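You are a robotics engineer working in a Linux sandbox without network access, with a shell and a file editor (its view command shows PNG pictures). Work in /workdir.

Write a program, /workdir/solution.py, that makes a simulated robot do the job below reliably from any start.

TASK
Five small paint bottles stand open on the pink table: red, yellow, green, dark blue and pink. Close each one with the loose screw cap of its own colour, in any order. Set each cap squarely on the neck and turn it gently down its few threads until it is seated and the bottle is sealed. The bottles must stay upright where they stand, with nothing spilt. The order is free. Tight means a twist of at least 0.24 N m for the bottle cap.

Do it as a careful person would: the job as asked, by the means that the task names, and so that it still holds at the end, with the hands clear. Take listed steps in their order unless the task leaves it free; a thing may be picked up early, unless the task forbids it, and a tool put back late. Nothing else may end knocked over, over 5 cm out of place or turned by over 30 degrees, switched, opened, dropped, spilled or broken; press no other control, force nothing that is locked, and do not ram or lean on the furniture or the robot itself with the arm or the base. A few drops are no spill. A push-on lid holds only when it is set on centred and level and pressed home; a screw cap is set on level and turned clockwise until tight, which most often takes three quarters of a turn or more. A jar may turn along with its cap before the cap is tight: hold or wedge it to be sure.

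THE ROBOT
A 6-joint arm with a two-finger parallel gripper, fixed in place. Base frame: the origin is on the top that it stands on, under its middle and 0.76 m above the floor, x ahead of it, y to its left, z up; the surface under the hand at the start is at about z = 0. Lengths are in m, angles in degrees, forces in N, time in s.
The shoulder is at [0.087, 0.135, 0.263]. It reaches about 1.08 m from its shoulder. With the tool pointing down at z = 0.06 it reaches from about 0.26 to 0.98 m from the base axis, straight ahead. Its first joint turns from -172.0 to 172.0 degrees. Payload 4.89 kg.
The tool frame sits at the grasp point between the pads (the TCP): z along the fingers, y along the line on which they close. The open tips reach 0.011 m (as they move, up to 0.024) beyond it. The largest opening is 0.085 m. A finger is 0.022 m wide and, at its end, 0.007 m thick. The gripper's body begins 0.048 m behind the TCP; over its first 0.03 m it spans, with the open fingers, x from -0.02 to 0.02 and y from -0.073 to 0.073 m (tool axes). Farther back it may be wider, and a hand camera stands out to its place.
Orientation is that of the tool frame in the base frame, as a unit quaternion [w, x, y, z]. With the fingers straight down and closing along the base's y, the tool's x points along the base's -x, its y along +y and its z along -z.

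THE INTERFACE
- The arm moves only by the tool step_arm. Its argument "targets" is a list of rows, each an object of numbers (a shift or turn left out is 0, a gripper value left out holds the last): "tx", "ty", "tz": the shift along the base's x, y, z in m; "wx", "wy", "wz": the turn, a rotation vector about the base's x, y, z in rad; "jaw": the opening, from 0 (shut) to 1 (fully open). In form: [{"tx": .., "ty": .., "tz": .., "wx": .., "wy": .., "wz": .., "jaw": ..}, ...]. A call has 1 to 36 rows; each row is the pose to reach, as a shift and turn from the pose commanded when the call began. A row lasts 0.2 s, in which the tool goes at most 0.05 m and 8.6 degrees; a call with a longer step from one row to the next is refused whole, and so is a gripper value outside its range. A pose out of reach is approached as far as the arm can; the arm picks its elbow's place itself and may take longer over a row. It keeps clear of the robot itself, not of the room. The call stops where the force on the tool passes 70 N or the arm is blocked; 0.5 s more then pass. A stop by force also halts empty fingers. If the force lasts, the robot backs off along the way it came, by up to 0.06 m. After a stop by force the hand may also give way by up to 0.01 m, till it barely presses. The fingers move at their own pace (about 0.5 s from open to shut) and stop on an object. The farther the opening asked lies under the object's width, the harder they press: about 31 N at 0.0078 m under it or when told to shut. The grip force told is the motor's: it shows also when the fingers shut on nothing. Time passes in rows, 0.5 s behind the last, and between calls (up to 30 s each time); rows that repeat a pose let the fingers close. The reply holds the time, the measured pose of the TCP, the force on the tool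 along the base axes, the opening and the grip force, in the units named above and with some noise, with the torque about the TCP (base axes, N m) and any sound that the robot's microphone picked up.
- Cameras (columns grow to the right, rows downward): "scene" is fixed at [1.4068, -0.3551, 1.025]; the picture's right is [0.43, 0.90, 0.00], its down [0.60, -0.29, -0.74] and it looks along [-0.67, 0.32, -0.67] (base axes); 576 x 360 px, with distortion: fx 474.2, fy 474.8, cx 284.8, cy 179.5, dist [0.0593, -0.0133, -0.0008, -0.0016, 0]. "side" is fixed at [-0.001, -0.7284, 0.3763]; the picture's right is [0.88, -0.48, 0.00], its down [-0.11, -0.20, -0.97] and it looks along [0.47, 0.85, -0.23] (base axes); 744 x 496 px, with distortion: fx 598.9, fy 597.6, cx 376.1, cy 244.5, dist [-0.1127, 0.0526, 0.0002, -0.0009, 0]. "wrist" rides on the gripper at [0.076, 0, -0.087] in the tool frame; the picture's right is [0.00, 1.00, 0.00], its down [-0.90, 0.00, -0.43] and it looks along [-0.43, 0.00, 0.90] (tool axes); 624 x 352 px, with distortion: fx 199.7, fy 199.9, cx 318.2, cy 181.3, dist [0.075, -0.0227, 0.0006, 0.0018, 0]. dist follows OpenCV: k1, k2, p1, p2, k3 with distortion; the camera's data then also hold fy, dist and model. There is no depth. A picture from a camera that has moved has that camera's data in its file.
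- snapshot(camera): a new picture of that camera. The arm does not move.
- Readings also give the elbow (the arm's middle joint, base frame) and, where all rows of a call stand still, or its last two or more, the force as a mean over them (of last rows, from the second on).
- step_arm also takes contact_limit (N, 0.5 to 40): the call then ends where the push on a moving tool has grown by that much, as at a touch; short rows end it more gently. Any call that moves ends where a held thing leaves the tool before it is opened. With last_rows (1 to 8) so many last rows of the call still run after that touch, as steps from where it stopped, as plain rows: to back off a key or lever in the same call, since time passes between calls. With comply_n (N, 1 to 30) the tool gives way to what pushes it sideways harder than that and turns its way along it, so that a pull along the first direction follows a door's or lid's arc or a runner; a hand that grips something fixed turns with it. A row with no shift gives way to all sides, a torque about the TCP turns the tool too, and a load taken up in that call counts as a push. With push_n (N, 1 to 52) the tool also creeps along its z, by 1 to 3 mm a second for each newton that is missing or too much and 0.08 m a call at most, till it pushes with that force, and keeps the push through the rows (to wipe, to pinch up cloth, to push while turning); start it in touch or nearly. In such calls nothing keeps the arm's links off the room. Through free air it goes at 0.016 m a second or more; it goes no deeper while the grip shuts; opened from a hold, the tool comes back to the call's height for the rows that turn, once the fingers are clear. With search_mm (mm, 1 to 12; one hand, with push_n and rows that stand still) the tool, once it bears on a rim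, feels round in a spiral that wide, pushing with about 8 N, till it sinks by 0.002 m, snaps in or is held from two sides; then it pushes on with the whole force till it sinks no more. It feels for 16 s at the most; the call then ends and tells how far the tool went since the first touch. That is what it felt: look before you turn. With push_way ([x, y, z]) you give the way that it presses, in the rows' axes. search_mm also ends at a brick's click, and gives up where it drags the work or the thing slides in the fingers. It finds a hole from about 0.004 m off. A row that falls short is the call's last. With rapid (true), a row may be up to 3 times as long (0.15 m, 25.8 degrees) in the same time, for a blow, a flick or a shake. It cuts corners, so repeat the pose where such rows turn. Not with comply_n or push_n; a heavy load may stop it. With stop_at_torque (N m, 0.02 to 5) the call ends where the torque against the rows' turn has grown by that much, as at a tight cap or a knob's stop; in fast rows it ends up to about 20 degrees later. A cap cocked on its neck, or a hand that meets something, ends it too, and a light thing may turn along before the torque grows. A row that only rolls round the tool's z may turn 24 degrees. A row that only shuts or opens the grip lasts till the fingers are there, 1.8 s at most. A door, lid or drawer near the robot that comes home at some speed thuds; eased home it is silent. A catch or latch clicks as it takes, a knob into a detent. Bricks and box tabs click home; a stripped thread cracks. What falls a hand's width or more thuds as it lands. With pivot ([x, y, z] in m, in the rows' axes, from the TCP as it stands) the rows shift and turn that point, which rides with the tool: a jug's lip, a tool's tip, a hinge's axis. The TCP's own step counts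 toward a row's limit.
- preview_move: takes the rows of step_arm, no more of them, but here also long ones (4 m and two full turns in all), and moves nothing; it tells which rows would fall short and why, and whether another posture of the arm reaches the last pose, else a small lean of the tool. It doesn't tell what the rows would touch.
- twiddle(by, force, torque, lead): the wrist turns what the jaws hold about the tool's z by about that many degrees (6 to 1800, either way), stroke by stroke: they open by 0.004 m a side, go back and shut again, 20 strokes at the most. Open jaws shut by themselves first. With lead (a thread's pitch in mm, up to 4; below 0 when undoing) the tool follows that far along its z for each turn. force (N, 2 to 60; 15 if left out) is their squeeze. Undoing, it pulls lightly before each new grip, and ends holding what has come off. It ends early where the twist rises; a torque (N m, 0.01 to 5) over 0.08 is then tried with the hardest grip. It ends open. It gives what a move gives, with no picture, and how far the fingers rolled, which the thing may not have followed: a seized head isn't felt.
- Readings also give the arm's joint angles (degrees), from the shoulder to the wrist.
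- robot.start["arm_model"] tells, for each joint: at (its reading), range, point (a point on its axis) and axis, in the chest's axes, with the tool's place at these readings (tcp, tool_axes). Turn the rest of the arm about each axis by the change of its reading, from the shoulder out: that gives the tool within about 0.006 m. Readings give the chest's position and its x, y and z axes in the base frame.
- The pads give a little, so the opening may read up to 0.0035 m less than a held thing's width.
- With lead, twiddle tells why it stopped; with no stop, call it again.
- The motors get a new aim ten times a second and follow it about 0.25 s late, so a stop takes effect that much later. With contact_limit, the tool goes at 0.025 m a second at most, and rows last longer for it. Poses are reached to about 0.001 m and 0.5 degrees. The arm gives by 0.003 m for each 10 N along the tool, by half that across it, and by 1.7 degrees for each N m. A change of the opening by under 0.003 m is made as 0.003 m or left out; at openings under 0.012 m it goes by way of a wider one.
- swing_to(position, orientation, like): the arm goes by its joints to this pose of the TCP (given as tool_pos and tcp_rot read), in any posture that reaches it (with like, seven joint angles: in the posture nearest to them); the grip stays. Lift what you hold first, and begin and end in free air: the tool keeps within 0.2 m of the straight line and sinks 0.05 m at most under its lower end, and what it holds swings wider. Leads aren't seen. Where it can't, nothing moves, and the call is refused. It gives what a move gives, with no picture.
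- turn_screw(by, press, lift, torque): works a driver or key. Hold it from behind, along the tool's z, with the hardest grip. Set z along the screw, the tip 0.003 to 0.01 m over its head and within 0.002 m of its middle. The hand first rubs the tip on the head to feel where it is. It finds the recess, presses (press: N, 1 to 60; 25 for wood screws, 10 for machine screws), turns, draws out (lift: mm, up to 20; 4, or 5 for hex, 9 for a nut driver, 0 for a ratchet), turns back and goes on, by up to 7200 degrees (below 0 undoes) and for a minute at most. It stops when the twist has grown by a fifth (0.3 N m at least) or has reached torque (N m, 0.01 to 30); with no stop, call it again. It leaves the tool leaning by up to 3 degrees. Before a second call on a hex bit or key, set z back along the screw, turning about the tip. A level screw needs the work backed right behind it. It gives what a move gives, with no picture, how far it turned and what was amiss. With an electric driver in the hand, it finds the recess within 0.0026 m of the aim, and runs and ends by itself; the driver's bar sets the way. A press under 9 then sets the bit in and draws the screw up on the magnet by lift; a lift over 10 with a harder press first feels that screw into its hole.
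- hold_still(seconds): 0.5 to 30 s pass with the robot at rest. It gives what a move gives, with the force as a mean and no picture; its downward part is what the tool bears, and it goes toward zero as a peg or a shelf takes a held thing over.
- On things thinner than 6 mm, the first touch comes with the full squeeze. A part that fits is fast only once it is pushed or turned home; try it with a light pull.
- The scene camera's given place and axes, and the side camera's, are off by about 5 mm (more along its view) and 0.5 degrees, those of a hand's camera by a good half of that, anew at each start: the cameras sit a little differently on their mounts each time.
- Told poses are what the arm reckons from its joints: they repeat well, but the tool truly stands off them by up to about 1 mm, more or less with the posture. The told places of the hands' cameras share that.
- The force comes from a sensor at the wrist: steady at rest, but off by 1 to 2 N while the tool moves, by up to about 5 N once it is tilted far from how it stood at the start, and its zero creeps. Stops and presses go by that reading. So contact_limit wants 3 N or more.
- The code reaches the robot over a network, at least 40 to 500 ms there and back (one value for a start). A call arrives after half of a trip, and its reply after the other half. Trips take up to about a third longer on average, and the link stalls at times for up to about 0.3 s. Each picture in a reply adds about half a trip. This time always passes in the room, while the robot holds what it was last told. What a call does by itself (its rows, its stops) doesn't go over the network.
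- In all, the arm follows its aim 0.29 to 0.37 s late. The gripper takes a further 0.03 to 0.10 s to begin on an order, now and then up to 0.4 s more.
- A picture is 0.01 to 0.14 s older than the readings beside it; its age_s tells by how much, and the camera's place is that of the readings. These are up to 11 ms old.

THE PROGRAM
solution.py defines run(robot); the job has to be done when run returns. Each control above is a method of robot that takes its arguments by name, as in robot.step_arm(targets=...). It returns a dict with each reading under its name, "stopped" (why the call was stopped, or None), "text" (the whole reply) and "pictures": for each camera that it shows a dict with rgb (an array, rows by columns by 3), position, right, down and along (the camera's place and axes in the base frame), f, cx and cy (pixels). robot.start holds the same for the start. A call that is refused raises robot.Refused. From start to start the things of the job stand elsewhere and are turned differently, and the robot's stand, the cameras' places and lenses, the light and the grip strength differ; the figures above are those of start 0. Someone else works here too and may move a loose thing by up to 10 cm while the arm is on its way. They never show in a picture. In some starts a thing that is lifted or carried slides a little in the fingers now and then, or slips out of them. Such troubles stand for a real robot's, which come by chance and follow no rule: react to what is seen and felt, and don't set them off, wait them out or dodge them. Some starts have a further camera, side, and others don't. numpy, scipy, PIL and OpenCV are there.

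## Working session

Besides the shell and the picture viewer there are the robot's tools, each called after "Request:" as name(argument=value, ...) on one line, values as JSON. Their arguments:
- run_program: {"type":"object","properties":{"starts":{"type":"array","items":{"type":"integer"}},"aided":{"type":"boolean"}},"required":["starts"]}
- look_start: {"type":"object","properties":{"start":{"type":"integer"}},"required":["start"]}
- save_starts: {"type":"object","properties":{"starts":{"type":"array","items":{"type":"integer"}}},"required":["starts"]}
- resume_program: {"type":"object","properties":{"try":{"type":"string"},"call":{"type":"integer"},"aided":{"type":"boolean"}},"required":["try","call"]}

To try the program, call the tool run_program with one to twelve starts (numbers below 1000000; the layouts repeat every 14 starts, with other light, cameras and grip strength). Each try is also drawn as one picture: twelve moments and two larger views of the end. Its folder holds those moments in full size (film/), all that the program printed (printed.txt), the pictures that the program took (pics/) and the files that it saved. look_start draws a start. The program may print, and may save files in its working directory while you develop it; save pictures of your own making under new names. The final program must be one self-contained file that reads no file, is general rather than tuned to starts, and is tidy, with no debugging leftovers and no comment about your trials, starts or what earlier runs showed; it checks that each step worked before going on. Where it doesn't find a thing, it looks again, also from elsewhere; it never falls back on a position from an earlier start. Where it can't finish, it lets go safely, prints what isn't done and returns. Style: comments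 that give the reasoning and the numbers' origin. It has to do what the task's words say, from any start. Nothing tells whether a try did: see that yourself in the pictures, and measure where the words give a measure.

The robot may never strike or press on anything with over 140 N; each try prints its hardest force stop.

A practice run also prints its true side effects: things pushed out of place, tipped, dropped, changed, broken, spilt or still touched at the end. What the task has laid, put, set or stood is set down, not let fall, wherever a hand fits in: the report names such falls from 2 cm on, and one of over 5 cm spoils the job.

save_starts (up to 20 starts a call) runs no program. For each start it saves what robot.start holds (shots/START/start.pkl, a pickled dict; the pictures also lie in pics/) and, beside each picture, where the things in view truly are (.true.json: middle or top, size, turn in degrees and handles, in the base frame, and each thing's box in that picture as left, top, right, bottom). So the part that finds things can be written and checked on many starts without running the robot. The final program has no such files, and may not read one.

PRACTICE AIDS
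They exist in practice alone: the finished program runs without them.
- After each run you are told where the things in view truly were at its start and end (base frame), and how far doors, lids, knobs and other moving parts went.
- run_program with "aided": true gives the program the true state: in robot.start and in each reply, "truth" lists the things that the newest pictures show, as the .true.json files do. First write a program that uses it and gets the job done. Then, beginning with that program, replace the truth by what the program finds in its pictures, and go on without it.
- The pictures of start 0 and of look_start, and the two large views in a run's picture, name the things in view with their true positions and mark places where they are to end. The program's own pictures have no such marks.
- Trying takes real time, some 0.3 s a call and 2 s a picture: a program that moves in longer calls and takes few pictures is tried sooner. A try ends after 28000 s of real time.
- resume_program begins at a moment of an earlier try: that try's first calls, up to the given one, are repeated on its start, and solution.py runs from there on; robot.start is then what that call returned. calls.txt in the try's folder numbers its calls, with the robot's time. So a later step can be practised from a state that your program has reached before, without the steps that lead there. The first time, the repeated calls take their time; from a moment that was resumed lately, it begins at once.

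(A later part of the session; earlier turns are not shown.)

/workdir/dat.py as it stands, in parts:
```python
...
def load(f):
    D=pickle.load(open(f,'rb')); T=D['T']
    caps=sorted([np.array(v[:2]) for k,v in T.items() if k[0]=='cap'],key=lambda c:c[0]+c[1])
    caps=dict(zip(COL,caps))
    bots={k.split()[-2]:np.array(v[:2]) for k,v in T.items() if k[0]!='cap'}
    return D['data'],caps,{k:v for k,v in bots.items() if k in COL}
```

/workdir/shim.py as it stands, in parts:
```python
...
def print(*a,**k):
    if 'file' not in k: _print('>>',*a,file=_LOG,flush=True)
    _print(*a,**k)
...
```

```bash
cd /workdir && sed -n 420,780p core.py; cat shim.py; cat /tmp/ed.py | head -30
```

```text
            self.check_hints(kind, colour)
        return known.get(colour)

    def bottles_near(self, xy):
        """The bottles' places, with a new look at each that could have got into the hand's way:
        the hand spans 0.1 m from xy, and a thing may be moved by as much again."""
        known = self.known["bottle"]
        for colour in PAINTS:
            if colour not in known or distance(known[colour].xy, xy) < 0.2:
                self.find("bottle", colour)
        return [bottle.xy for bottle in known.values()]

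    def survey(self, around=None):
        """Look over the table in front of the robot, or only round one place.

        The views lie on arcs, about 0.2 m from each other, so that each place is seen from
        several. An outer one is taken only if an earlier one shows the table going on there.
        """
        shift = 0.4 * self.surveys % 1      # of a step: each survey sees the things anew
        if around is None:
            self.surveys += 1
        views = []
        self.arm.rise()
        for arc, radius in enumerate((0.34, 0.53, 0.72, 0.92)):
            steps = math.ceil(math.radians(120) * (radius - 0.04) / 0.2)
            azimuths = 35 - 120 * (np.arange(steps + 1) + shift) / steps
            for azimuth in azimuths[::-1] if arc % 2 else azimuths:
                middle = polar(radius - 0.03, azimuth)
                if around is not None:
                    wanted = distance(middle, around) < 0.23
                else:
                    wanted = arc == 0 or any(view.shows_table_near(middle) for view in views)
                if wanted:
                    stand = polar(radius, azimuth)
                    self.arm.travel(stand, SURVEY_Z, heading(stand) - azimuth)
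                    views.append(self.arm.look())
        for kind, old in self.hints.items():
            # Keep to what the arm reaches, and to the sector that the views cover well.
            new = [thing for thing in (spot(views, kind) if views else [])
                   if 0.2 < to_polar(thing.xy)[0] < 0.99 and -105 < to_polar(thing.xy)[1] < 38]
            if around is not None:
                new = ([thing for thing in new if distance(thing.xy, around) < 0.15]
                       + [thing for thing in old if distance(thing.xy, around) >= 0.15])
            self.hints[kind] = new

    def check_hints(self, kind, colour):
        """Look at the hints from close by, the likeliest first, until this thing is known."""
        hints = self.hints[kind]
        # A colour seen from afar may be wrong, so it only sets the order.
        hints.sort(key=lambda hint: hint.score * (1 if hint.colour == colour else 0.6))
        while hints and colour not in self.known[kind]:
            hint = hints.pop()
            if any(distance(hint.xy, thing.xy) < 0.025
                   for things in self.known.values() for thing in things.values()):
                continue
            thing = self.measure(kind, hint.xy, FIRST_ROLL)
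            if thing is None or thing.kind == "closed bottle" and thing.colour not in self.capped:
                continue
            if self.has_right_height(kind, thing):
                self.known[kind].setdefault(thing.colour, thing)
                if kind not in self.camera_error:
                    self.calibrate(kind, thing.xy)

    def look_down(self, xy, roll):
        self.arm.rise()
        self.arm.travel(stand_for_camera(xy, LOOK_Z, roll), LOOK_Z, roll)
        return self.arm.look()

    def error(self, kind):
        """How far off things of this kind appear as the tool now stands."""
        any_kind = next(iter(self.camera_error.values()), np.zeros(2))
        return self.arm.level_axes @ self.camera_error.get(kind, any_kind)

    def measure(self, kind, xy, roll):
        """The thing of this kind near xy, seen with the camera right over it; or None."""
        for _ in range(3):
            thing = self.look_down(xy, roll).thing_below(kind)
            # Seen from right above, real things score 0.35 or more; from aside, less.
            if thing.score < (0.25 if distance(thing.xy, xy) < 0.008 else 0.15):
                return None
            thing.xy -= self.error(kind)
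            if distance(thing.xy, xy) < 0.004:
                return thing
            xy = thing.xy
        return None

    def has_right_height(self, kind, thing):
        """From straight above, an empty cup shows a bottle's circles. From 40 mm aside, its bottom
        appears shifted by 20 mm, while no circle of a real neck does by more than 7 mm."""
        view = self.look_down(thing.xy + self.arm.level_axes @ (0.04, 0), FIRST_ROLL)
        expected = thing.xy + self.error(kind)
        centre, score = view.fit(CIRCLES[thing.kind][-1:], expected, 0.02)
        return score > 0.35 and distance(centre, expected) < 0.011

    def calibrate(self, kind, xy):
        """The camera sits some mm off its told place. That error turns with the tool, so it is half
        the difference between two views from opposite sides."""
        if lean_needed(stand_for_camera(xy, LOOK_Z, 90), LOOK_Z) > math.radians(1):
            return
        first, second = (self.look_down(xy, roll).thing_below(kind) for roll in (-90, 90))
        error = self.arm.level_axes.T @ (second.xy - first.xy) / 2
        if min(first.score, second.score) > 0.25 and np.linalg.norm(error) < 0.009:
            self.camera_error[kind] = error


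# --------------------------------------------------------------------------------------- job

@dataclass
class Grasp:
    """A cap in the fingers."""
    cap: Thing
    roll: float         # with which it was taken from the table
    foot: np.ndarray    # the middle of its lower edge, in the tool frame


class Job:
    OPENING = 0.05      # 11 mm of room on each side of a cap
    MOST_SLIDE = 0.008  # of a cap up the fingers; with more, their tips would meet the shoulder
    RUN_DOWN = 228      # the thread runs free for 240 degrees

    def __init__(self, robot):
        self.arm = Arm(robot)
        self.finder = Finder(self.arm)
        self.grasp = None

    def close(self, colour):
        self.free_hand()
        bottle = self.find("bottle", colour)
        if bottle.kind != "closed bottle":
            self.pick_cap(colour)
            self.set_on(self.find("bottle", colour))
            try:
                self.run_down()
            finally:
                self.let_go()   # once turned, the cap would lift the bottle
            bottle = self.find("bottle", colour)
        self.tighten(bottle)
        if self.find("bottle", colour).kind != "closed bottle":
            raise Setback("the bottle is not seen standing with its cap on")

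    def find(self, kind, colour, roll=FIRST_ROLL):
        thing = self.finder.find(kind, colour, roll)
        if thing is None:
            raise Setback(f"the {kind} was not found")
        return thing

    def pick_cap(self, colour):
        arm = self.arm
        xy = self.find("cap", colour).xy
        bottles = self.finder.bottles_near(xy)
        # The roll that keeps the hand farthest from the bottles; of equal ones, the lowest.
        roll = max(range(FIRST_ROLL, ROLL_LIMIT, 5),
                   key=lambda angle: round(hand_clearance(xy, angle, bottles), 3))
        cap = self.find("cap", colour, roll)
        if distance(cap.xy, xy) > 0.012:
            raise Setback("the cap was moved")
        if hand_clearance(cap.xy, roll, bottles) < 0.003:
            raise Setback("there is no room for the hand at the cap")
        arm.travel(cap.xy, LOOK_Z, roll, self.OPENING)
        if arm.descend(GRASP_Z + 0.02):
            raise Setback("something is in the way to the cap")
        arm.settle(cap.xy, GRASP_Z + 0.02, roll)
        if arm.descend(GRASP_Z):
            raise Setback("the fingers came down on something")
        arm.grip(0.0)
        if not arm.holds_cap:
            arm.grip(self.OPENING)
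            raise Setback("the cap was missed")
        # The fingers have centred the cap along the tool's y.
        foot = arm.rotation.inv().apply(np.array([*cap.xy, 0]) - arm.position) * (1, 0, 1)
        self.grasp = Grasp(self.finder.known["cap"].pop(colour), roll, foot)
        arm.rise()
        self.check_grasp()

    def check_grasp(self):
        if not self.arm.holds_cap:
            raise Setback("the cap slipped out")

    def touch_with_cap(self, lowest):
        """Lower the cap until it bears; gives the TCP's height."""
        touched = self.arm.descend(lowest)
        self.check_grasp()
        if not touched:
            raise Setback("no bottle was felt under the cap")
        return self.arm.position[2]

    def set_on(self, bottle):
        """Lower the cap over the neck, down to the start of the thread.

        The cap clears the neck by only 0.7 mm, about the arm's own scatter, and feeling round on
        the rim would tip so light a bottle. So the cap is lifted again whenever it meets the rim,
        and is tried at the likeliest place that the touches so far have not ruled out.
        """
        arm, foot = self.arm, self.grasp.foot
        self.finder.capped.add(bottle.colour)
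        unslid = BOTTLE_HEIGHT + foot[2]        # the TCP's height with the cap on the rim
        upright = orientation(bottle.xy, unslid + 0.008, FIRST_ROLL)
        centred = bottle.xy - upright.apply(foot)[:2]
        # The cap may have slid along the fingers, so the rim is first felt for, 5 mm off centre.
        aim = centred - upright.apply([0.005, 0, 0])[:2]
        arm.travel(aim, LOOK_Z, FIRST_ROLL)
        arm.settle(aim, unslid + 0.008, FIRST_ROLL)
        rim = self.touch_with_cap(unslid - 0.02)
        places = centred + np.dstack(np.meshgrid(*[axis_around(0.0, 0.0036, 0.0002)] * 2))
        chance = np.exp(-0.5 * (np.linalg.norm(places - centred, axis=2) / 0.001) ** 2)
        drift = np.zeros(2)                     # how far the arm tends to land from its aim
        for _ in range(35):
            if unslid - rim > self.MOST_SLIDE:
                raise Setback("the cap has slid too far up the fingers")
            aim = places.reshape(-1, 2)[ndimage.gaussian_filter(chance, 2.5).argmax()]
            up, across = (0, 0, 0.004), (*(aim - drift - arm.position[:2]), 0.004)
            arm.send([(shift, (0, 0, 0)) for shift in (up, up, across, across)])
            height = self.touch_with_cap(rim - NECK_LENGTH - 0.008)
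            if height < rim - 2 / 3 * NECK_LENGTH:
                return
            rim, landed = height, arm.position[:2]
            drift += 0.5 * (landed - aim)
            chance *= 1 - 0.9 * np.exp(-(np.linalg.norm(places - landed, axis=2) / 0.0007) ** 4)
        raise Setback("the cap did not slip over the neck")

    def run_down(self):
        """Turn the cap down its free thread. A push of 15 N keeps the bottle from turning along."""
        arm = self.arm
        axis = arm.rotation.apply([0, 0, 1])
        arm.nudge(rest=7, push_n=15)
        height = arm.position[2]
        try:
            for part in (1, 2, 3):
                if arm.nudge(turn=axis * math.radians(self.RUN_DOWN / 3), rows=13, push_n=15):
                    raise Setback("the turn of the cap was cut short")
                lead = PITCH * self.RUN_DOWN / 360 * part / 3
                if not 0.6 * lead - 0.0007 < height - arm.position[2] < lead + 0.004:
                    raise Setback("the cap does not follow the thread")
        finally:
            arm.nudge(rest=6, push_n=1)

    def let_go(self):
        self.arm.grip(self.OPENING)
        self.grasp = None
        self.arm.rise()

    def tighten(self, bottle):
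        """Press on the cap's top with the shut fingertips, and turn until the cap is tight."""
        arm = self.arm
        if bottle.kind != "closed bottle":
            raise Setback("the cap is not seen on the bottle")
        seated = SEATED_TOP_Z + TIP_REACH
        tips = orientation(bottle.xy, seated + 0.008, FIRST_ROLL).apply([0, 0, TIP_REACH])
        xy = bottle.xy - tips[:2]
        arm.grip(0.0)
        arm.travel(xy, LOOK_Z, FIRST_ROLL)
        arm.settle(xy, seated + 0.008, FIRST_ROLL)
        press = Press(arm)
        # An open mouth is 4 mm lower than a seated cap's top, a cap at the thread's start 3 higher.
        if not arm.descend(seated - 0.006) or not -0.002 < arm.position[2] - seated < 0.0045:
            raise Setback("the cap is not felt on the thread")
        try:
            press.build_up()
            tight = press.turn_until_tight()
        finally:
            press.release()
        if not tight:
            raise Setback("the cap did not get tight")
        if arm.position[2] - seated > 0.002:
            raise Setback("the cap is stuck above its seat")

    def free_hand(self):
        """Get back up to free air; a cap that is still in the fingers is set down where it lay."""
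        arm = self.arm
        arm.rise()
        if self.grasp and arm.holds_cap:
            cap = self.grasp.cap
            arm.travel(cap.xy, TRAVEL_Z, self.grasp.roll)
            if arm.descend(GRASP_Z + 0.015):
                raise Setback("the place of a cap that is to be set down is taken")
            arm.descend(GRASP_Z - 0.012)
            self.finder.known["cap"][cap.colour] = cap
            self.let_go()
        self.grasp = None


class Press:
    """A hard, straight push with the tool, made in small steps from where it stands in free air.

    The arm gives under it by 0.35 to 0.6 mm a newton, and would creep outward by about 0.23 of
    that. A bottle tips at a side force of a fifth of the push, so each step also takes out side
    force and lean.
    """

    def __init__(self, arm):
        self.arm = arm
        twists = []
        for _ in range(3):
            arm.nudge(rest=2)
            twists.append(arm.twist)
        self.zero_twist, self.zero_force = np.mean(twists), arm.force
        self.place, self.axis = arm.position[:2], arm.rotation.apply([0, 0, 1])
        self.shifted, self.tilted = np.zeros(3), np.zeros(3)

    @property
    def twist(self):
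        return self.arm.twist - self.zero_twist

    def step(self, roll):
        """Get nearer to PRESS_FORCE and turn clockwise by `roll`; gives the push."""
        arm = self.arm
        force = arm.force - self.zero_force
        deeper = np.clip(0.0003 * (PRESS_FORCE - force[2]), -0.002, 0.004)
        outward = polar(1, heading(self.place)) - AXIS
        astray = arm.position[:2] - 0.0003 * force[:2] - self.place
        shift = np.array([*(-0.6 * astray - 0.23 * deeper * outward), -deeper])
        tilt = 0.6 * np.cross(arm.rotation.apply([0, 0, 1]), self.axis)
        self.shifted += shift
        self.tilted += tilt
        # Rolling about the axis as commanded, not as it stands, keeps the tilt's direction.
        spin = Rotation.from_rotvec(self.tilted).apply(self.axis) * math.radians(roll)
        if arm.nudge(shift, tilt + spin, rows=2 if roll else 4, rest=0 if roll else 2):
            self.shifted, self.tilted = np.zeros(3), np.zeros(3)    # a stop ends the push itself
            raise Setback("the press on the cap was cut short")
        return arm.force[2] - self.zero_force[2]

    def build_up(self):
        for _ in range(16):
            if self.step(roll=0) > PRESS_FORCE - 2.5:
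                break

    def turn_until_tight(self):
        """One twist reading scatters by about 0.04 N m, so two must be far over the mark, or five
        a little. The twist rises within 30 degrees; if it stalls, the bottle is turning along."""
        twists = [0.0] * 5
        while self.arm.roll < ROLL_LIMIT and sum(twist > 0.15 for twist in twists) < 16:
            self.step(roll=4)
            twists.append(self.twist)
            if min(twists[-2:]) > TIGHT_TWIST + 0.07 or np.mean(twists[-5:]) > TIGHT_TWIST + 0.02:
                return True
        return False

    def release(self):
        self.arm.nudge(-self.shifted, -self.tilted, rows=8, rest=1)


def run(robot):
    job = Job(robot)
    undone = dict.fromkeys(PAINTS, "not tried")
    for _ in range(ROUNDS):
        for colour in list(undone):
            try:
                job.close(colour)
                del undone[colour]
                print(f"The {colour} bottle is closed and tight.")
            except (Setback, robot.Refused) as setback:
                undone[colour] = setback
                print(f"Setback at the {colour} bottle: {setback}.")
    with suppress(Setback, robot.Refused):
        job.free_hand()
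        job.arm.rise(SURVEY_Z)
    for colour, reason in undone.items():
        print(f"Not done: the {colour} bottle ({reason}).")


# ---- development logging
import sys as _sys, pickle as _pickle, traceback as _tb
_LOG=open('log.txt','w'); _PICS=[]
def _log(*a): print(*a,file=_LOG,flush=True)
_print=print
def print(*a,**k):
    if 'file' not in k: _print('>>',*a,file=_LOG,flush=True)
    _print(*a,**k)
def _where():
    return '/'.join(f.name for f in _tb.extract_stack()[:-2] if f.name in dir(Job)+dir(Finder)+['step','release']+['descend','settle','grip','rise','travel'] and f.name not in ('close','__init__','look_down','find','touch_with_cap','check_hints'))
class _Robot:
    def __init__(s,r): s.r=r; s.start=r.start; s.Refused=r.Refused; s.n=0; s.last=r.start
    def step_arm(s,**k):
        r=s.r.step_arm(**k); s.n+=1; s.last=r
        w,x,y,z=r['tcp_rot']; ax=Rotation.from_quat([x,y,z,w]).apply([0,0,1]); tt=''
        for t in r.get('truth') or []:
            if 'bottle' in t['name'] and np.hypot(t['centre'][0]-r['tool_pos'][0],t['centre'][1]-r['tool_pos'][1])<0.03:
                tt+=' | %s %s %.0f/%s'%('cap' if 'cap' in t['name'] else 'bot',t['centre'],t['yaw'],t['tilt'])
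        extra=[l for l in r['text'].split('\n') if any(q in l.lower() for q in ('sound','heard','click','thud','crack'))]
        L=k['targets'][-1]
        _log(s.n,_where(),'t',r['time'],'d[%.1f %.1f %.1f]'%tuple(1e3*L[q] for q in('tx','ty','tz')),r['tool_pos'],'lean %.1f %.1f'%tuple(np.degrees(ax[:2])),'roll',r['joint angles'][-1],'F',r.get('mean force',r['contact_force']),'T',r['ft_torque'],'w',r['gripper_width'],r['finger_force'],('TOUCH' if 'changed by as much' in (r['stopped'] or '') else (r['stopped'] or '')[:90]),tt,*extra)
        return r
    def snapshot(s,**k):
        r=s.r.snapshot(**k); s.n+=1
        _PICS.append(dict(n=s.n,where=_where(),pic=r['pictures']['wrist'],p=s.last['tool_pos'],q=s.last['tcp_rot'],truth=r.get('truth')))
        _log(s.n,_where(),'SNAP',len(_PICS))
        return r
_fit=View.fit
def _fit2(s,c,xy,reach):
    o=_fit(s,c,xy,reach)
    if reach==0.02: _log('   aside %.1f %.2f'%(1e3*distance(o[0],xy),o[1]))
    return o
View.fit=_fit2
_spot=spot
def spot(v,k):
    o=sorted(_spot(v,k),key=lambda t:-t.score); _log('   spot',k,len(v),'; '.join('%s %.2f %s'%(t.colour,t.score,np.round(t.xy,3)) for t in o[:14])); return o
_hrh=Finder.has_right_height
def _hrh2(s,k,t):
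    o=_hrh(s,k,t); _log('   height',t.kind,t.colour,np.round(t.xy,4),'%.2f'%t.score,o); return o
Finder.has_right_height=_hrh2
_tb_=View.thing_below
def _tb2(s,k):
    t=_tb_(s,k); _log('   below',t.kind,t.colour,np.round(t.xy,4),'%.2f'%t.score); return t
View.thing_below=_tb2
_run=run
def run(robot):
    try: _run(_Robot(robot))
    finally: _pickle.dump(_PICS,open('pics.pkl','wb'))
s=open('/workdir/core.py').read()
def rep(a,b,cnt=1):
    global s
    assert s.count(a)==cnt,(s.count(a),a); s=s.replace(a,b)
rep('''        """From straight above, a cup can show a bottle's circles. From 40 mm aside, the top circle
        stays in its place only if it truly is at the height that it was taken for."""''',
'''        """From straight above, an empty cup shows a bottle's circles. From 40 mm aside, its bottom
        appears shifted by 17 mm, while no circle of a real neck does by more than 7 mm."""''')
rep('''        centre, score = view.fit(CIRCLES[thing.kind][-1:], expected, 0.008)
        return score > 0.3 and distance(centre, expected) < 0.0035''','''        centre, score = view.fit(CIRCLES[thing.kind][-1:], expected, 0.02)
        return score > 0.35 and distance(centre, expected) < 0.009''')
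rep('''"""The best common centre of the circles within `reach` of xy, and its worst circle's score."""''','''"""The circles' best common centre within `reach` of xy, and the worst one's score."""''')
rep('''        score = sum(share * view.roundness(xs, ys, radius, z) for radius, z, share in OUTLINES[kind])''','''        score = sum(share * view.roundness(xs, ys, r, z) for r, z, share in OUTLINES[kind])''')
rep('''            if not self.nudge((0, 0, -drop), rows=min(36, math.ceil(drop / 0.002)), contact_limit=4):''','''            rows = min(36, math.ceil(drop / 0.002))
            if not self.nudge((0, 0, -drop), rows=rows, contact_limit=4):''')
rep('''        # The cap may have slid along the fingers, so the rim's height is first felt 5 mm off centre.''','''        # The cap may have slid along the fingers, so the rim is first felt for, 5 mm off centre.''')
rep('''        across = 0.6 * (self.place - arm.position[:2] + 0.0003 * force[:2]) - 0.23 * deeper * outward
        shift = np.array([*across, -deeper])''','''        astray = arm.position[:2] - 0.0003 * force[:2] - self.place
        shift = np.array([*(-0.6 * astray - 0.23 * deeper * outward), -deeper])''')
open('/workdir/core.py','w').write(s)
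s=open('/workdir/shim.py').read()
rep("if reach<0.01:","if reach==0.02:")
open('/workdir/shim.py','w').write(s)
```

```bash
cd /workdir && cat lg.sh; grep -n ">>" runs/018_start55/log.txt | head; grep -n "thud" runs/018_start55/log.txt | cut -c1-200; cat summ.py | head -60
```

```text
#!/bin/bash
# usage: lg.sh run pattern [from] [to]
sed -e 's/, /,/g' -e 's/stopped in row \([0-9]*\): the force on the tool changed.*was as[a-z]* */TOUCH\1 /' runs/$1/log.txt | awk -v a=${3:-0} -v b=${4:-99999} '{if ($1+0>0) n=$1+0; if (n>=a && n<=b) print}' | grep -E "$2" | cut -c1-${W:-235}
190:>> The dark blue bottle is closed and tight.
271:>> The red bottle is closed and tight.
294:>> Setback at the yellow bottle: the cap slipped out.
387:>> The green bottle is closed and tight.
487:>> The pink bottle is closed and tight.
498:>> Setback at the yellow bottle: row 16 steps farther than a row can; nothing moved.
625:>> The yellow bottle is closed and tight.
308:255 pick_cap/travel t 424.5 d[63.1 -42.0 -0.4] [0.7628, -0.057, 0.1597] lean -0.2 -0.2 roll -160.1 F [-0.1, 0.0, 0.9] T [-0.01, -0.02, -0.01] w 0.0503 0.0   | cap [0.764, -0.057, 0.008] 45/0 heard
import re,sys,glob,numpy as np
V=len(sys.argv)>2
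for f in sorted(glob.glob('/workdir/runs/%s*/log.txt'%sys.argv[1])):
    print('==',f.split('/')[-2]); out=[]; pre=''; taps=[]; aside=''; A=[]; B=[]
    for l in open(f):
        m=re.match(r'(\d+) (\S*) t (\S+) d\[(.*?)\] (\[.*?\]).*roll (\S+) F (\[.*?\]) T (\[.*?\]) w (\S+) (\S+)(.*)',l)
        if m and taps and not m[2].startswith('set_on'): out.append('rim%.1f x%d %.1f'%(taps[0],(len(taps)+1)//2-1,taps[-1])); taps=[]
        if l.startswith('>>'):
            t=l[3:].strip(); t='OK' if 'and tight' in t else t
            if V or t!='OK' or any(o[0] in '{T!' or o.startswith('SUR') and o is not out[0] for o in out): print('  ',' '.join(out),'=>',t)
            else: B.append(' '.join(o for o in out if o.startswith('rim')).split()[1] if any(o.startswith('rim') for o in out) else '-')
            out=[]
        elif l.startswith('   aside'): aside=l[9:].strip()
        elif l.startswith('   height'):
            if 'False' in l: out.append('no(%s; %s)'%(re.sub(' +',' ',l[10:-7]),aside))
            else: A.append([float(x) for x in aside.split()]+[float(l.split()[-2])])
        elif l.startswith('   spot cap'): out.append('SURVEY'+l.split()[2])
        elif l.startswith('   below') and float(l.split()[-1])<0.33: out.append('low'+l.split()[-1])
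        elif m:
            w=m[2]; p=eval(m[5]); F=eval(m[7]); T=eval(m[8]); y=re.findall(r'bot \[.*?\] (-?\d+)/(\d+)',l)
            if w=='pick_cap/grip' and float(m[9])<0.04: out.append('#%s grip%.0fN'%(m[1],float(m[10])))
            if w=='set_on/descend': taps.append(1e3*p[2])
            if w=='run_down': out.append('r%.1f'%(1e3*p[2]))
            if w=='tighten/descend': top='#%s top%.1f'%(m[1],1e3*p[2])+('(%s)'%y[0][0] if y else '')
            if w=='tighten/step' and top: out.append(top); top=''
            if w=='tighten/step' and float(m[6])>-158 and T[2]>0.1: out.append('%.0f'%(100*T[2]))
            if w=='tighten/step': pre='%.0fN'%F[2]
            if w=='tighten/release': out.append(pre+('(%s)'%y[0][0] if y else '')+' z%.1f'%(1e3*p[2]))
            if y and int(y[0][1])>2: out.append('TILT%s@%s'%(y[0][1],m[1]))
            if 'stopped' in m[11] or 'heard' in m[11]: out.append('{#%s %s %s}'%(m[1],w,re.sub(r'\| (bot|cap) .*?/\d+','',m[11]).strip()))
            last=m[1],m[3]
    if out: print(' '.join(out))
    A=np.array(A); print('   plain:',*B,'calls',*last,'| aside max %.1f min %.2f top min %.2f'%(A[:,0].max(),A[:,1].min(),A[:,2].min()) if len(A) else '')
```

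```bash
cd /workdir && W=260 ./lg.sh 018_start55 '.' 232 256
```

```text
232 measure SNAP 55
   below bottle yellow [ 0.5355 -0.1054] 0.47
233 pick_cap/measure/travel t 391.4 d[120.0 -57.2 -0.2] [0.6037,-0.1101,0.16] lean -0.4 0.0 roll -160.0 F [0.2,0.0,0.6] T [0.0,0.02,-0.01] w 0.0 28.3  
234 pick_cap/measure SNAP 56
   below cap yellow [ 0.655  -0.1627] 0.76
235 pick_cap/has_right_height/travel t 392.8 d[28.4 -26.6 0.0] [0.632,-0.1362,0.1602] lean 0.3 0.1 roll -160.3 F [0.2,-0.5,0.1] T [0.06,0.01,0.0] w 0.0 28.1  
236 pick_cap/has_right_height SNAP 57
   aside 0.5 0.74
   height cap yellow [ 0.6562 -0.1635] 0.76 True
237 pick_cap/bottles_near/measure/travel t 394.9 d[-148.8 83.8 -0.2] [0.4831,-0.0522,0.1594] lean 0.2 0.1 roll -159.8 F [0.9,-0.7,0.8] T [0.12,0.11,0.0] w 0.0 28.2  
238 pick_cap/bottles_near/measure SNAP 58
   below bottle yellow [ 0.5354 -0.1054] 0.43
239 pick_cap/measure/travel t 396.8 d[119.7 -57.1 0.6] [0.6033,-0.1103,0.1597] lean -0.4 -0.3 roll -160.2 F [-0.2,-0.5,0.5] T [0.06,-0.06,0.0] w 0.0 28.2  
240 pick_cap/measure SNAP 59
   below cap yellow [ 0.6551 -0.1626] 0.77
241 pick_cap/travel t 398.4 d[52.9 -53.0 0.3] [0.6559,-0.163,0.1606] lean -0.1 0.3 roll -160.1 F [0.3,-0.1,0.5] T [0.02,0.04,-0.01] w 0.0503 0.0   | cap [0.658,-0.163,0.008] 45/0
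242 pick_cap/descend t 406.3 d[0.0 0.0 -113.6] [0.6557,-0.1627,0.0474] lean -0.0 0.3 roll -160.1 F [0.6,-0.7,0.5] T [0.09,0.08,-0.01] w 0.0503 0.0   | cap [0.658,-0.163,0.008] 45/0
243 pick_cap/settle/travel t 407.6 d[0.5 -0.6 -0.4] [0.6564,-0.1628,0.0466] lean 0.0 -0.3 roll -159.9 F [0.4,-0.6,0.7] T [0.08,0.05,0.01] w 0.0503 0.0   | cap [0.658,-0.163,0.008] 45/0
244 pick_cap/descend t 410.4 d[0.0 0.0 -19.6] [0.6566,-0.1629,0.0268] lean 0.0 -0.3 roll -159.9 F [0.2,-0.3,1.2] T [0.04,0.01,-0.01] w 0.0503 0.1   | cap [0.658,-0.163,0.008] 45/0
245 pick_cap/grip t 412.1 d[0.0 0.0 0.0] [0.6563,-0.1629,0.027] lean 0.5 -0.2 roll -160.0 F [0.12,-0.39,1.0] T [0.01,-0.01,-0.01] w 0.0275 34.5   | cap [0.657,-0.164,0.008] 45/1
246 pick_cap/rise t 414.0 d[0.0 0.0 143.0] [0.6561,-0.1627,0.1702] lean 0.5 -0.2 roll -160.0 F [0.4,-0.2,0.3] T [0.02,0.04,-0.02] w 0.0272 0.5   | cap [0.656,-0.163,0.145] 51/1
>> Setback at the yellow bottle: the cap slipped out.
247 measure/travel t 417.6 d[121.4 363.7 -10.2] [0.7777,0.2005,0.1597] lean -0.4 0.2 roll -159.7 F [0.4,-0.8,0.4] T [0.11,0.03,-0.01] w 0.0272 33.5   | cap [0.778,0.2,0.135] 87/0
248 measure SNAP 60
   below bottle green [0.8494 0.1818] 0.55
249 pick_cap/measure/travel t 420.0 d[-79.1 -215.6 0.3] [0.6989,-0.015,0.1599] lean 0.2 -0.5 roll -160.1 F [1.0,0.1,0.8] T [-0.01,0.13,0.0] w 0.0272 33.6   | cap [0.699,-0.016,0.135] 69/1
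250 pick_cap/measure SNAP 61
   below cap green [ 0.7618 -0.0566] 0.80
251 pick_cap/has_right_height/travel t 421.5 d[35.0 -21.0 0.1] [0.7334,-0.0363,0.16] lean -0.3 0.2 roll -160.1 F [0.1,-0.2,0.5] T [0.02,-0.01,0.01] w 0.0272 34.0   | cap [0.734,-0.037,0.135] 67/0
252 pick_cap/has_right_height SNAP 62
   aside 1.6 0.81
   height cap green [ 0.7631 -0.0571] 0.80 True
253 pick_cap/measure/travel t 422.9 d[-33.7 21.1 0.0] [0.6999,-0.0151,0.1604] lean 0.2 0.3 roll -160.1 F [0.9,-0.9,0.2] T [0.13,0.09,-0.01] w 0.0272 33.7   | cap [0.7,-0.015,0.136] 69/0
254 pick_cap/measure SNAP 63
   below cap green [ 0.7617 -0.0566] 0.80
255 pick_cap/travel t 424.5 d[63.1 -42.0 -0.4] [0.7628,-0.057,0.1597] lean -0.2 -0.2 roll -160.1 F [-0.1,0.0,0.9] T [-0.01,-0.02,-0.01] w 0.0503 0.0   | cap [0.764,-0.057,0.008] 45/0 heard: thud
256 pick_cap/descend t 432.5 d[0.0 0.0 -112.7] [0.7635,-0.0571,0.0471] lean -0.2 -0.2 roll -160.1 F [0.4,-1.0,1.0] T [0.14,0.04,-0.01] w 0.0503 0.0   | cap [0.764,-0.057,0.008] 45/0
```

```bash
cd /workdir && grep -l "press on the cap was cut" runs/018*/log.txt; for f in $(grep -l "press on the cap was cut" runs/018*/log.txt); do echo == $f; grep -B9 -A1 "press on the cap was cut" $f | sed -e 's/, /,/g' -e 's/| cap .*\/[0-9]* |/|/' | cut -c1-230; done
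```

```text
runs/018_start57/log.txt
runs/018_start62/log.txt
runs/018_start65/log.txt
== runs/018_start57/log.txt
265 tighten/step t 605.4 d[-1.0 0.6 -4.0] [0.4918,-0.0903,0.1372] lean 0.7 -0.1 roll -160.3 F [-0.58,0.18,37.81] T [-0.02,0.06,0.0] w 0.0 31.2   | bot [0.492,-0.091,0.055] -127/0 | cap [0.492,-0.091,0.106] -176/0
266 tighten/step t 607.9 d[-0.7 0.2 -4.0] [0.492,-0.0904,0.137] lean 0.4 -0.0 roll -160.2 F [-2.86,1.2,48.62] T [-0.01,0.08,0.01] w 0.0 30.7   | bot [0.492,-0.091,0.055] -127/0 | cap [0.492,-0.091,0.106] -176/0
267 tighten/step t 610.2 d[-1.0 0.3 -2.8] [0.4919,-0.0904,0.137] lean 0.6 -0.0 roll -160.3 F [-0.54,2.17,55.68] T [0.08,0.05,-0.01] w 0.0 31.0   | bot [0.492,-0.091,0.055] -127/0 | cap [0.492,-0.091,0.106] -176/0
268 tighten/step t 611.9 d[-0.0 0.2 -0.7] [0.4919,-0.0905,0.1369] lean 0.4 0.1 roll -156.6 F [0.2,0.3,58.5] T [0.05,-0.08,0.05] w 0.0 30.9   | bot [0.492,-0.091,0.055] -127/0 | cap [0.492,-0.091,0.106] -180/0
269 tighten/step t 613.6 d[0.3 -0.2 0.1] [0.492,-0.0906,0.1368] lean 0.2 0.1 roll -152.4 F [-1.6,2.2,58.3] T [0.04,-0.1,0.04] w 0.0 31.3   | bot [0.492,-0.091,0.055] -127/0 | cap [0.492,-0.091,0.106] 176/0
270 tighten/step t 615.2 d[-0.1 0.2 0.1] [0.4921,-0.0907,0.1368] lean 0.1 0.2 roll -148.4 F [2.4,0.0,54.8] T [-0.09,-0.03,0.04] w 0.0 30.7   | bot [0.492,-0.091,0.055] -127/0 | cap [0.492,-0.091,0.106] 172/0
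271 tighten/step t 617.0 d[0.3 0.0 -1.0] [0.492,-0.0909,0.1367] lean 0.3 0.2 roll -144.3 F [-1.4,0.6,61.6] T [0.04,-0.11,0.01] w 0.0 31.4   | bot [0.492,-0.091,0.055] -127/0 | cap [0.492,-0.091,0.106] 168/0
272 tighten/step t 618.2 d[0.1 0.0 1.1] [0.492,-0.0909,0.1374] lean 0.3 0.2 roll -144.4 F [-0.7,0.8,4.8] T [-0.04,-0.01,0.0] w 0.0 31.1 stopped in row 1: the force on the tool passed its limit at 77 N (the readings are from af  | 
273 tighten/release t 621.1 d[-0.0 -0.0 -0.0] [0.4921,-0.0909,0.1375] lean 0.3 0.2 roll -144.4 F [-0.79,0.62,3.69] T [-0.06,-0.03,0.01] w 0.0 31.0   | bot [0.492,-0.091,0.055] -127/0 | cap [0.492,-0.091,0.106] 168/0
>> Setback at the yellow bottle: the press on the cap was cut short.
274 free_hand/rise t 622.8 d[0.0 0.0 32.5] [0.4919,-0.0907,0.1691] lean 0.3 0.2 roll -144.4 F [-0.1,0.3,-0.4] T [-0.05,0.0,0.01] w 0.0 30.6   | bot [0.492,-0.091,0.055] -127/0 | cap [0.492,-0.091,0.106] 168/0
== runs/018_start62/log.txt
275 tighten t 481.5 d[0.0 0.0 0.0] [0.3859,-0.1466,0.1457] lean -0.3 -0.2 roll -160.0 F [-0.05,0.43,0.23] T [-0.04,-0.04,0.04] w 0.0 27.2   | bot [0.385,-0.145,0.055] -138/0 | cap [0.385,-0.145,0.106] -138/0
276 tighten/descend t 483.5 d[0.0 0.0 -14.1] [0.3855,-0.1463,0.1381] lean -0.3 -0.2 roll -160.0 F [-0.3,0.5,0.7] T [-0.08,-0.06,0.04] w 0.0 26.5 TOUCH  | bot [0.385,-0.145,0.055] -138/0 | cap [0.385,-0.145,0.106] -138/0
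277 tighten/descend t 484.7 d[0.0 0.0 -6.5] [0.3855,-0.1463,0.1381] lean -0.3 -0.2 roll -160.0 F [-0.4,-0.1,0.5] T [-0.01,-0.09,0.03] w 0.0 26.5 TOUCH  | bot [0.385,-0.145,0.055] -138/0 | cap [0.385,-0.145,0.106] -138/0
278 tighten/step t 486.6 d[-0.5 0.4 -4.0] [0.3855,-0.1463,0.1378] lean -0.1 -0.4 roll -160.0 F [0.1,0.47,11.08] T [-0.04,-0.03,0.03] w 0.0 27.8   | bot [0.385,-0.145,0.055] -138/0 | cap [0.385,-0.145,0.106] -138/0
279 tighten/step t 488.5 d[-0.4 0.5 -4.0] [0.3855,-0.1463,0.1376] lean -0.0 -0.3 roll -160.0 F [-1.3,2.01,19.78] T [0.0,0.02,0.02] w 0.0 26.7   | bot [0.385,-0.145,0.055] -138/0 | cap [0.385,-0.145,0.106] -138/0
280 tighten/step t 490.4 d[-0.6 0.8 -4.0] [0.3858,-0.1462,0.1373] lean -0.1 -0.5 roll -159.9 F [-2.9,0.38,30.43] T [0.04,0.09,0.02] w 0.0 26.4   | bot [0.385,-0.145,0.055] -138/0 | cap [0.385,-0.145,0.106] -138/0
281 tighten/step t 492.4 d[-1.1 0.4 -4.0] [0.3857,-0.1463,0.1372] lean 0.2 -0.4 roll -159.8 F [1.58,1.0,40.5] T [0.1,-0.01,0.02] w 0.0 27.0   | bot [0.385,-0.145,0.055] -138/0 | cap [0.385,-0.145,0.106] -139/0
282 tighten/step t 494.3 d[-0.2 0.6 -4.0] [0.3862,-0.1467,0.1378] lean -0.1 -0.2 roll -159.7 F [-2.28,0.34,52.44] T [-0.06,-0.07,0.02] w 0.0 27.3 stopped in row 6: the force on the tool passed its limit at 77 N (the readings are f
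283 tighten/release t 496.8 d[-0.0 -0.0 -0.0] [0.3861,-0.1466,0.1378] lean -0.1 -0.2 roll -159.7 F [0.52,-0.2,3.97] T [-0.09,0.01,0.01] w 0.0 26.7   | bot [0.385,-0.145,0.055] -138/0 | cap [0.385,-0.145,0.106] -139/0
>> Setback at the yellow bottle: the press on the cap was cut short.
284 free_hand/rise t 497.9 d[0.0 0.0 32.2] [0.3857,-0.1462,0.1691] lean -0.1 -0.2 roll -159.7 F [-0.2,0.3,-0.5] T [-0.04,-0.05,0.01] w 0.0 27.1   | bot [0.385,-0.145,0.055] -138/0 | cap [0.385,-0.145,0.106] -139/0
== runs/018_start65/log.txt
260 tighten t 518.5 d[0.0 0.0 0.0] [0.2676,-0.3585,0.1458] lean 0.1 0.2 roll -160.1 F [-0.13,-0.43,0.26] T [0.08,-0.04,-0.01] w 0.0 29.3   | bot [0.267,-0.36,0.055] -124/0 | cap [0.267,-0.36,0.106] 146/0
261 tighten/descend t 520.7 d[0.0 0.0 -14.2] [0.2678,-0.3585,0.1376] lean 0.1 0.2 roll -160.1 F [-0.6,-0.5,1.1] T [0.11,-0.09,0.01] w 0.0 28.2 TOUCH  | bot [0.267,-0.36,0.055] -124/0 | cap [0.267,-0.36,0.106] 146/0
262 tighten/descend t 522.1 d[0.0 0.0 -6.0] [0.2678,-0.3586,0.1376] lean 0.1 0.2 roll -160.1 F [-0.7,-0.4,1.3] T [0.11,-0.1,0.01] w 0.0 27.4 TOUCH  | bot [0.267,-0.36,0.055] -124/0 | cap [0.267,-0.36,0.106] 146/0
263 tighten/step t 524.3 d[-0.4 1.0 -4.0] [0.2677,-0.3584,0.1373] lean 0.2 -0.0 roll -160.1 F [-0.33,-0.05,10.71] T [0.09,-0.08,0.01] w 0.0 27.9   | bot [0.267,-0.36,0.055] -124/0 | cap [0.267,-0.36,0.106] 146/0
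264 tighten/step t 526.5 d[-0.3 0.9 -4.0] [0.2676,-0.3583,0.1371] lean 0.2 -0.3 roll -160.2 F [1.7,-0.26,20.97] T [0.08,-0.15,0.0] w 0.0 27.5   | bot [0.267,-0.36,0.055] -124/0 | cap [0.267,-0.36,0.106] 146/0
265 tighten/step t 528.6 d[0.2 0.8 -4.0] [0.2674,-0.3584,0.1369] lean 0.3 -0.0 roll -160.3 F [1.15,-0.49,29.01] T [0.07,-0.1,0.0] w 0.0 27.9   | bot [0.267,-0.36,0.055] -124/0 | cap [0.267,-0.36,0.106] 146/0
266 tighten/step t 530.8 d[0.2 0.8 -4.0] [0.2676,-0.3584,0.1368] lean 0.1 -0.2 roll -160.1 F [-2.68,-0.49,39.58] T [0.11,-0.02,0.01] w 0.0 27.2   | bot [0.267,-0.36,0.055] -124/0 | cap [0.267,-0.36,0.106] 146/0
267 tighten/step t 533.3 d[-0.6 0.8 -4.0] [0.2676,-0.3587,0.1374] lean 0.1 0.1 roll -160.2 F [0.06,2.71,50.33] T [0.13,0.01,0.0] w 0.0 27.8 stopped in row 6: the force on the tool passed its limit at 73 N (the readings are from af
268 tighten/release t 536.1 d[-0.0 -0.0 -0.0] [0.2676,-0.3588,0.1374] lean 0.1 0.1 roll -160.2 F [-0.26,-0.05,3.5] T [0.12,-0.02,0.0] w 0.0 27.8   | bot [0.267,-0.36,0.055] -124/0 | cap [0.267,-0.36,0.106] 146/0
>> Setback at the red bottle: the press on the cap was cut short.
269 free_hand/rise t 537.4 d[0.0 0.0 32.6] [0.2677,-0.3582,0.1688] lean 0.1 0.1 roll -160.2 F [-0.7,-0.5,0.7] T [0.08,-0.1,0.0] w 0.0 29.5   | bot [0.267,-0.36,0.055] -124/0 | cap [0.267,-0.36,0.106] 146/0
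--
315 tighten/descend t 633.2 d[0.0 0.0 -14.1] [0.4636,-0.1494,0.1374] lean 0.0 0.3 roll -160.2 F [-0.4,-0.1,1.2] T [0.05,-0.06,-0.02] w 0.0 28.2 TOUCH  | bot [0.464,-0.151,0.055] 178/0 | cap [0.464,-0.151,0.106] 170/0
316 tighten/descend t 634.7 d[0.0 0.0 -5.8] [0.4638,-0.1495,0.1374] lean 0.0 0.3 roll -160.2 F [-0.3,-0.1,1.3] T [0.05,-0.03,-0.03] w 0.0 27.8 TOUCH  | bot [0.464,-0.151,0.055] 178/0 | cap [0.464,-0.151,0.106] 170/0
317 tighten/step t 636.9 d[-0.9 0.4 -4.0] [0.4635,-0.1495,0.1371] lean 0.2 0.1 roll -160.3 F [0.16,1.05,10.7] T [0.11,-0.03,-0.04] w 0.0 28.1   | bot [0.464,-0.151,0.055] 178/0 | cap [0.464,-0.151,0.106] 170/0
318 tighten/step t 639.1 d[-0.6 0.6 -4.0] [0.4636,-0.1493,0.1369] lean 0.3 -0.0 roll -160.2 F [-2.19,0.71,21.18] T [0.1,0.01,-0.03] w 0.0 27.2   | bot [0.464,-0.151,0.055] 178/0 | cap [0.464,-0.151,0.106] 170/0
319 tighten/step t 641.3 d[-1.1 0.5 -4.0] [0.4633,-0.1496,0.1368] lean 0.5 -0.1 roll -160.2 F [-1.04,-0.46,28.6] T [0.12,0.0,-0.01] w 0.0 27.7   | bot [0.464,-0.151,0.055] 178/0 | cap [0.464,-0.151,0.106] 170/0
320 tighten/step t 643.5 d[-0.7 0.4 -4.0] [0.4634,-0.1497,0.1366] lean 0.2 0.1 roll -160.2 F [0.03,1.01,38.69] T [0.09,-0.06,-0.03] w 0.0 27.8   | bot [0.464,-0.151,0.055] 178/0 | cap [0.464,-0.151,0.106] 170/0
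321 tighten/step t 645.6 d[-0.6 0.8 -4.0] [0.4633,-0.1496,0.1366] lean 0.4 0.0 roll -160.2 F [-0.01,0.28,49.02] T [0.12,-0.01,-0.01] w 0.0 28.0   | bot [0.464,-0.151,0.055] 178/0 | cap [0.464,-0.151,0.106] 170/0
322 tighten/step t 647.8 d[-0.3 0.3 -2.5] [0.4636,-0.1499,0.1372] lean 0.2 0.1 roll -160.3 F [-1.31,1.53,56.79] T [-0.02,-0.06,0.0] w 0.0 27.9 stopped in row 6: the force on the tool passed its limit at 81 N (the readings are from
323 tighten/release t 650.6 d[-0.0 -0.0 -0.0] [0.4637,-0.15,0.1373] lean 0.4 0.2 roll -160.3 F [-0.95,0.61,3.86] T [-0.02,-0.04,0.0] w 0.0 27.7   | bot [0.464,-0.151,0.055] 178/0 | cap [0.464,-0.151,0.106] 170/0
>> Setback at the yellow bottle: the press on the cap was cut short.
324 free_hand/rise t 652.0 d[0.0 0.0 32.7] [0.4636,-0.1495,0.1686] lean 0.2 0.1 roll -160.3 F [-0.7,-0.4,0.6] T [0.05,-0.11,-0.02] w 0.0 30.8   | bot [0.464,-0.151,0.055] 178/0 | cap [0.464,-0.151,0.106] 170/0
```

```bash
cd /workdir && cat /tmp/s9.py; python3 /tmp/s9.py 018 | cut -c1-220
```

```text
import re,glob,sys,numpy as np
sys.path.insert(0,'/workdir')
from core import *
np.set_printoptions(precision=1,suppress=True,linewidth=200,sign='+')
PL=[]
for f in sorted(glob.glob('/workdir/runs/%s*/log.txt'%sys.argv[1])):
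    print(f.split('/')[-2],end=' '); taps=[]; rel0=None; out=[]; rels=[]; py=None
    for l in open(f):
        m=re.match(r'(\d+) (\S*) t (\S+) d\[(.*?)\] (\[.*?\]).*roll (\S+) F (\[.*?\]) T (\[.*?\]) w (\S+) (\S+)(.*)',l)
        if not m: continue
        w=m[2]; p=np.array(eval(m[5]))
        b=re.findall(r'bot (\[.*?\]) (-?\d+)/(\d+)',l); c=re.findall(r'cap (\[.*?\]) (-?\d+)/(\d+)',l)
        if w=='set_on/descend': taps.append(p)
        elif taps and not w.startswith('set_on'):
            A=orientation(taps[-1][:2],0.14,-160).as_matrix()[:2,:2]
            centred=taps[0][:2]+A@[0.005,0]
            out.append('%s x%d'%(1e3*A.T@(taps[-1][:2]-centred),(len(taps)+1)//2-1)); taps=[]
        if b and c:
            rel=int(b[0][1])-int(c[0][1]); key=tuple(np.round(np.array(eval(b[0][0])[:2])/0.04))
            if w=='run_down' and float(m[6])<-150: rel0=rel
            if w=='tighten/release' and rel0 is not None: rels.append((rel-rel0)%360); rel0=None
            if w=='tighten/step':
                y=int(b[0][1])
                if py is not None and float(m[6])>-158: PL.append(((py-y+180)%360-180,eval(m[8])[2],eval(m[7])[2]))
                py=y
            else: py=None
    print(*out,'| thread',rels)
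PL=np.array(PL)
for k in range(0,6):
    a=PL[PL[:,0]==k]
    if len(a): print('bottle turns',k,len(a),'T %.3f sd %.3f F %.1f'%(a[:,1].mean(),a[:,1].std(),a[:,2].mean()))
018_start55 [-0.6 +0.2] x6 [-0.5 -0.4] x2 [+0.8 -0.9] x6 [-0.1 -0.5] x6 [-0.6 -0.4] x1 | thread [260, 270, 270, 270, 270]
018_start56 [+1.7 +1.4] x18 [+0.8 +1.6] x13 [-1.4 +2.7] x19 [+0.3 +1.6] x11 [-0.1 +1. ] x7 | thread [258, 270, 270, 269, 270]
018_start57 [-0.5 +1.6] x2 [-0.5 +0.7] x2 [-0.3 +1.4] x2 [-0.3 +0.8] x2 [-0.8 +0.4] x1 | thread [260, 270, 243, 270, 269]
018_start58 [-1.4 -0.1] x5 [-0.3 -0.4] x1 [-1.1 +0.6] x1 [+0.1 +0.9] x4 [-0.6 +0.2] x1 | thread [260, 271, 270, 270, 269]
018_start59 [+0.3 -0.2] x1 [-1.  +0.3] x2 [-0.5 +0.6] x4 [-0.9 -0.2] x1 [-1.1 +0.7] x1 | thread [259, 270, 271, 270, 270]
018_start60 [-0.3 -1.8] x7 [+0.2 +0.2] x2 [-1. -0.] x1 [-0.5 -0.3] x2 [-1.  -0.7] x1 | thread [259, 269, 271, 270, 270]
018_start61 [-0.8 +1.1] x1 [+0.8 +0. ] x9 [+0.2 -0.9] x2 [+0.9 +0.2] x2 [-1.1 -0.4] x1 | thread [259, 270, 270, 270, 270]
018_start62 [+0.1 +0.1] x3 [+0.5 +0.3] x4 [-1.2 +0.1] x1 [-0.2 +0. ] x2 [-0.1 +0.2] x1 | thread [258, 270, 209, 269, 269]
018_start63 [+1.4 +2.6] x15 [-0.8 +1.2] x6 [-1.7 +1.9] x7 [-0.2 +0.8] x2 [-1.1 +0.9] x1 | thread [260, 270, 270, 271, 270]
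018_start64 [+1.6 +0.8] x10 [-1.8 +0.6] x3 [+0.8 +0.1] x4 [-0.6 -0. ] x2 [+0.5 +1.2] x1 | thread [260, 270, 270, 270, 270]
018_start65 [+1.3 +1.4] x35 [-0.1 +0.2] x1 [+0.3 +0.4] x2 [-0.9 +1. ] x1 [+0.6 +0.9] x6 [+2.5 -0.8] x31 | thread [225, 226, 270, 271, 261]
018_start66 [+0.5 +0.5] x10 [-1.3 +0.4] x1 [+0.8 -0.1] x4 [-0.2 +1. ] x3 [-0.5 +0.2] x1 | thread [258, 270, 270, 270, 270]
bottle turns 0 574 T 0.112 sd 0.085 F 57.1
bottle turns 1 165 T 0.215 sd 0.084 F 57.1
bottle turns 2 39 T 0.304 sd 0.038 F 57.1
bottle turns 3 32 T 0.322 sd 0.036 F 57.7
bottle turns 4 35 T 0.317 sd 0.032 F 57.5
bottle turns 5 1 T 0.290 sd 0.000 F 55.9
```

```bash
cd /workdir && ls runs | tr '\n' ' '; ls runs/018_start55; ls shots | tr '\n' ' '; python3 - <<'E'
import pickle
P=pickle.load(open('runs/018_start55/pics.pkl','rb'))
for t in P[3]['truth'][:30]: print(t)
E
```

```text
002_start0 003_start0 004_start0 005_start0 006_start0 007_start0 008_start1 008_start13 009_start28 009_start30 009_start31 009_start32 009_start33 009_start34 009_start35 009_start36 009_start37 009_start38 009_start39 009_start40 010_start41 010_start42 010_start43 010_start44 010_start45 010_start46 010_start47 010_start48 010_start49 010_start50 010_start51 010_start52 011_start42 012_start42 013_start42 014_start42 015_start41 015_start42 015_start44 015_start53 016_start44 016_start53 016_start54 017_start53 018_start55 018_start56 018_start57 018_start58 018_start59 018_start60 018_start61 018_start62 018_start63 018_start64 018_start65 018_start66 calls.txt
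film
film.png
log.txt
pics
pics.pkl
printed.txt
solution.py
0 1 10 11 12 13 2 3 4 5 6 7 8 9 {'name': 'bottle of green watercolour', 'centre': [0.852, 0.182, 0.055], 'size': [0.042, 0.042, 0.11], 'yaw': -7.0, 'tilt': 0, 'foot_top_z': [0.0, 0.11]}
{'name': 'bottle of red watercolour', 'centre': [0.353, -0.29, 0.055], 'size': [0.042, 0.042, 0.11], 'yaw': 22.0, 'tilt': 0, 'foot_top_z': [0.0, 0.11]}
{'name': 'bottle of yellow watercolour', 'centre': [0.537, -0.106, 0.055], 'size': [0.042, 0.042, 0.11], 'yaw': 21.0, 'tilt': 0, 'foot_top_z': [0.0, 0.11]}
{'name': 'bottle of dark blue watercolour', 'centre': [0.261, -0.47, 0.055], 'size': [0.042, 0.042, 0.11], 'yaw': 123.0, 'tilt': 0, 'foot_top_z': [0.0, 0.11]}
{'name': 'bottle of pink watercolour', 'centre': [0.975, 0.139, 0.055], 'size': [0.042, 0.042, 0.11], 'yaw': 29.0, 'tilt': 0, 'foot_top_z': [0.0, 0.11]}
{'name': 'blue-hub syringe plunger', 'centre': [0.23, -0.288, 0.007], 'handles': [[0.212, -0.319, 0.007]], 'moves': 'slides', 'axis': [-0.52, -0.86, 0.02], 'now': 0.0306, 'shut_open': [0.0, 0.053]}
{'name': 'blue-hub syringe', 'centre': [0.262, -0.235, 0.005], 'size': [0.024, 0.013, 0.112], 'yaw': 149.0, 'tilt': 91, 'foot_top_z': [-0.002, 0.013]}
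{'name': 'cocktail stick', 'centre': [0.191, -0.192, 0.001], 'size': [0.002, 0.002, 0.1], 'yaw': 145.0, 'tilt': 90, 'foot_top_z': [0.0, 0.002]}
{'name': 'cocktail stick', 'centre': [0.167, -0.177, 0.001], 'size': [0.002, 0.002, 0.1], 'yaw': 152.0, 'tilt': 90, 'foot_top_z': [0.0, 0.002]}
{'name': 'bottle cap', 'centre': [0.445, -0.375, 0.008], 'size': [0.028, 0.028, 0.016], 'yaw': 45.0, 'tilt': 0, 'foot_top_z': [0.0, 0.016]}
{'name': 'innermost cup of the lying stack', 'centre': [0.296, -0.037, 0.03], 'size': [0.061, 0.061, 0.058], 'yaw': -13.0, 'tilt': 81, 'foot_top_z': [-0.012, 0.071]}
{'name': 'stacked paper cup', 'centre': [0.297, -0.032, 0.029], 'size': [0.061, 0.061, 0.058], 'yaw': 175.0, 'tilt': 81, 'foot_top_z': [-0.017, 0.074]}
{'name': 'stacked paper cup', 'centre': [0.298, -0.027, 0.028], 'size': [0.061, 0.061, 0.058], 'yaw': 154.0, 'tilt': 81, 'foot_top_z': [-0.018, 0.074]}
{'name': 'stacked paper cup', 'centre': [0.299, -0.021, 0.027], 'size': [0.061, 0.061, 0.058], 'yaw': -20.0, 'tilt': 81, 'foot_top_z': [-0.02, 0.075]}
{'name': 'paper towel', 'centre': [0.007, -0.297, 0.0], 'corners': [[-0.003, -0.156, 0.0], [-0.134, -0.307, 0.0], [0.017, -0.438, 0.0], [0.148, -0.287, 0.0]], 'top_z': 0.001, 'own_corners': [[0.017, -0.438, 0.0], [0.148, -0.287, 0.0], [-0.003, -0.156, 0.0], [-0.134, -0.307, 0.0]], 'lies_open': 1.0}
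{'name': 'stacked paper cup', 'centre': [0.3, -0.016, 0.027], 'size': [0.061, 0.061, 0.058], 'yaw': -5.0, 'tilt': 81, 'foot_top_z': [-0.019, 0.072]}
```

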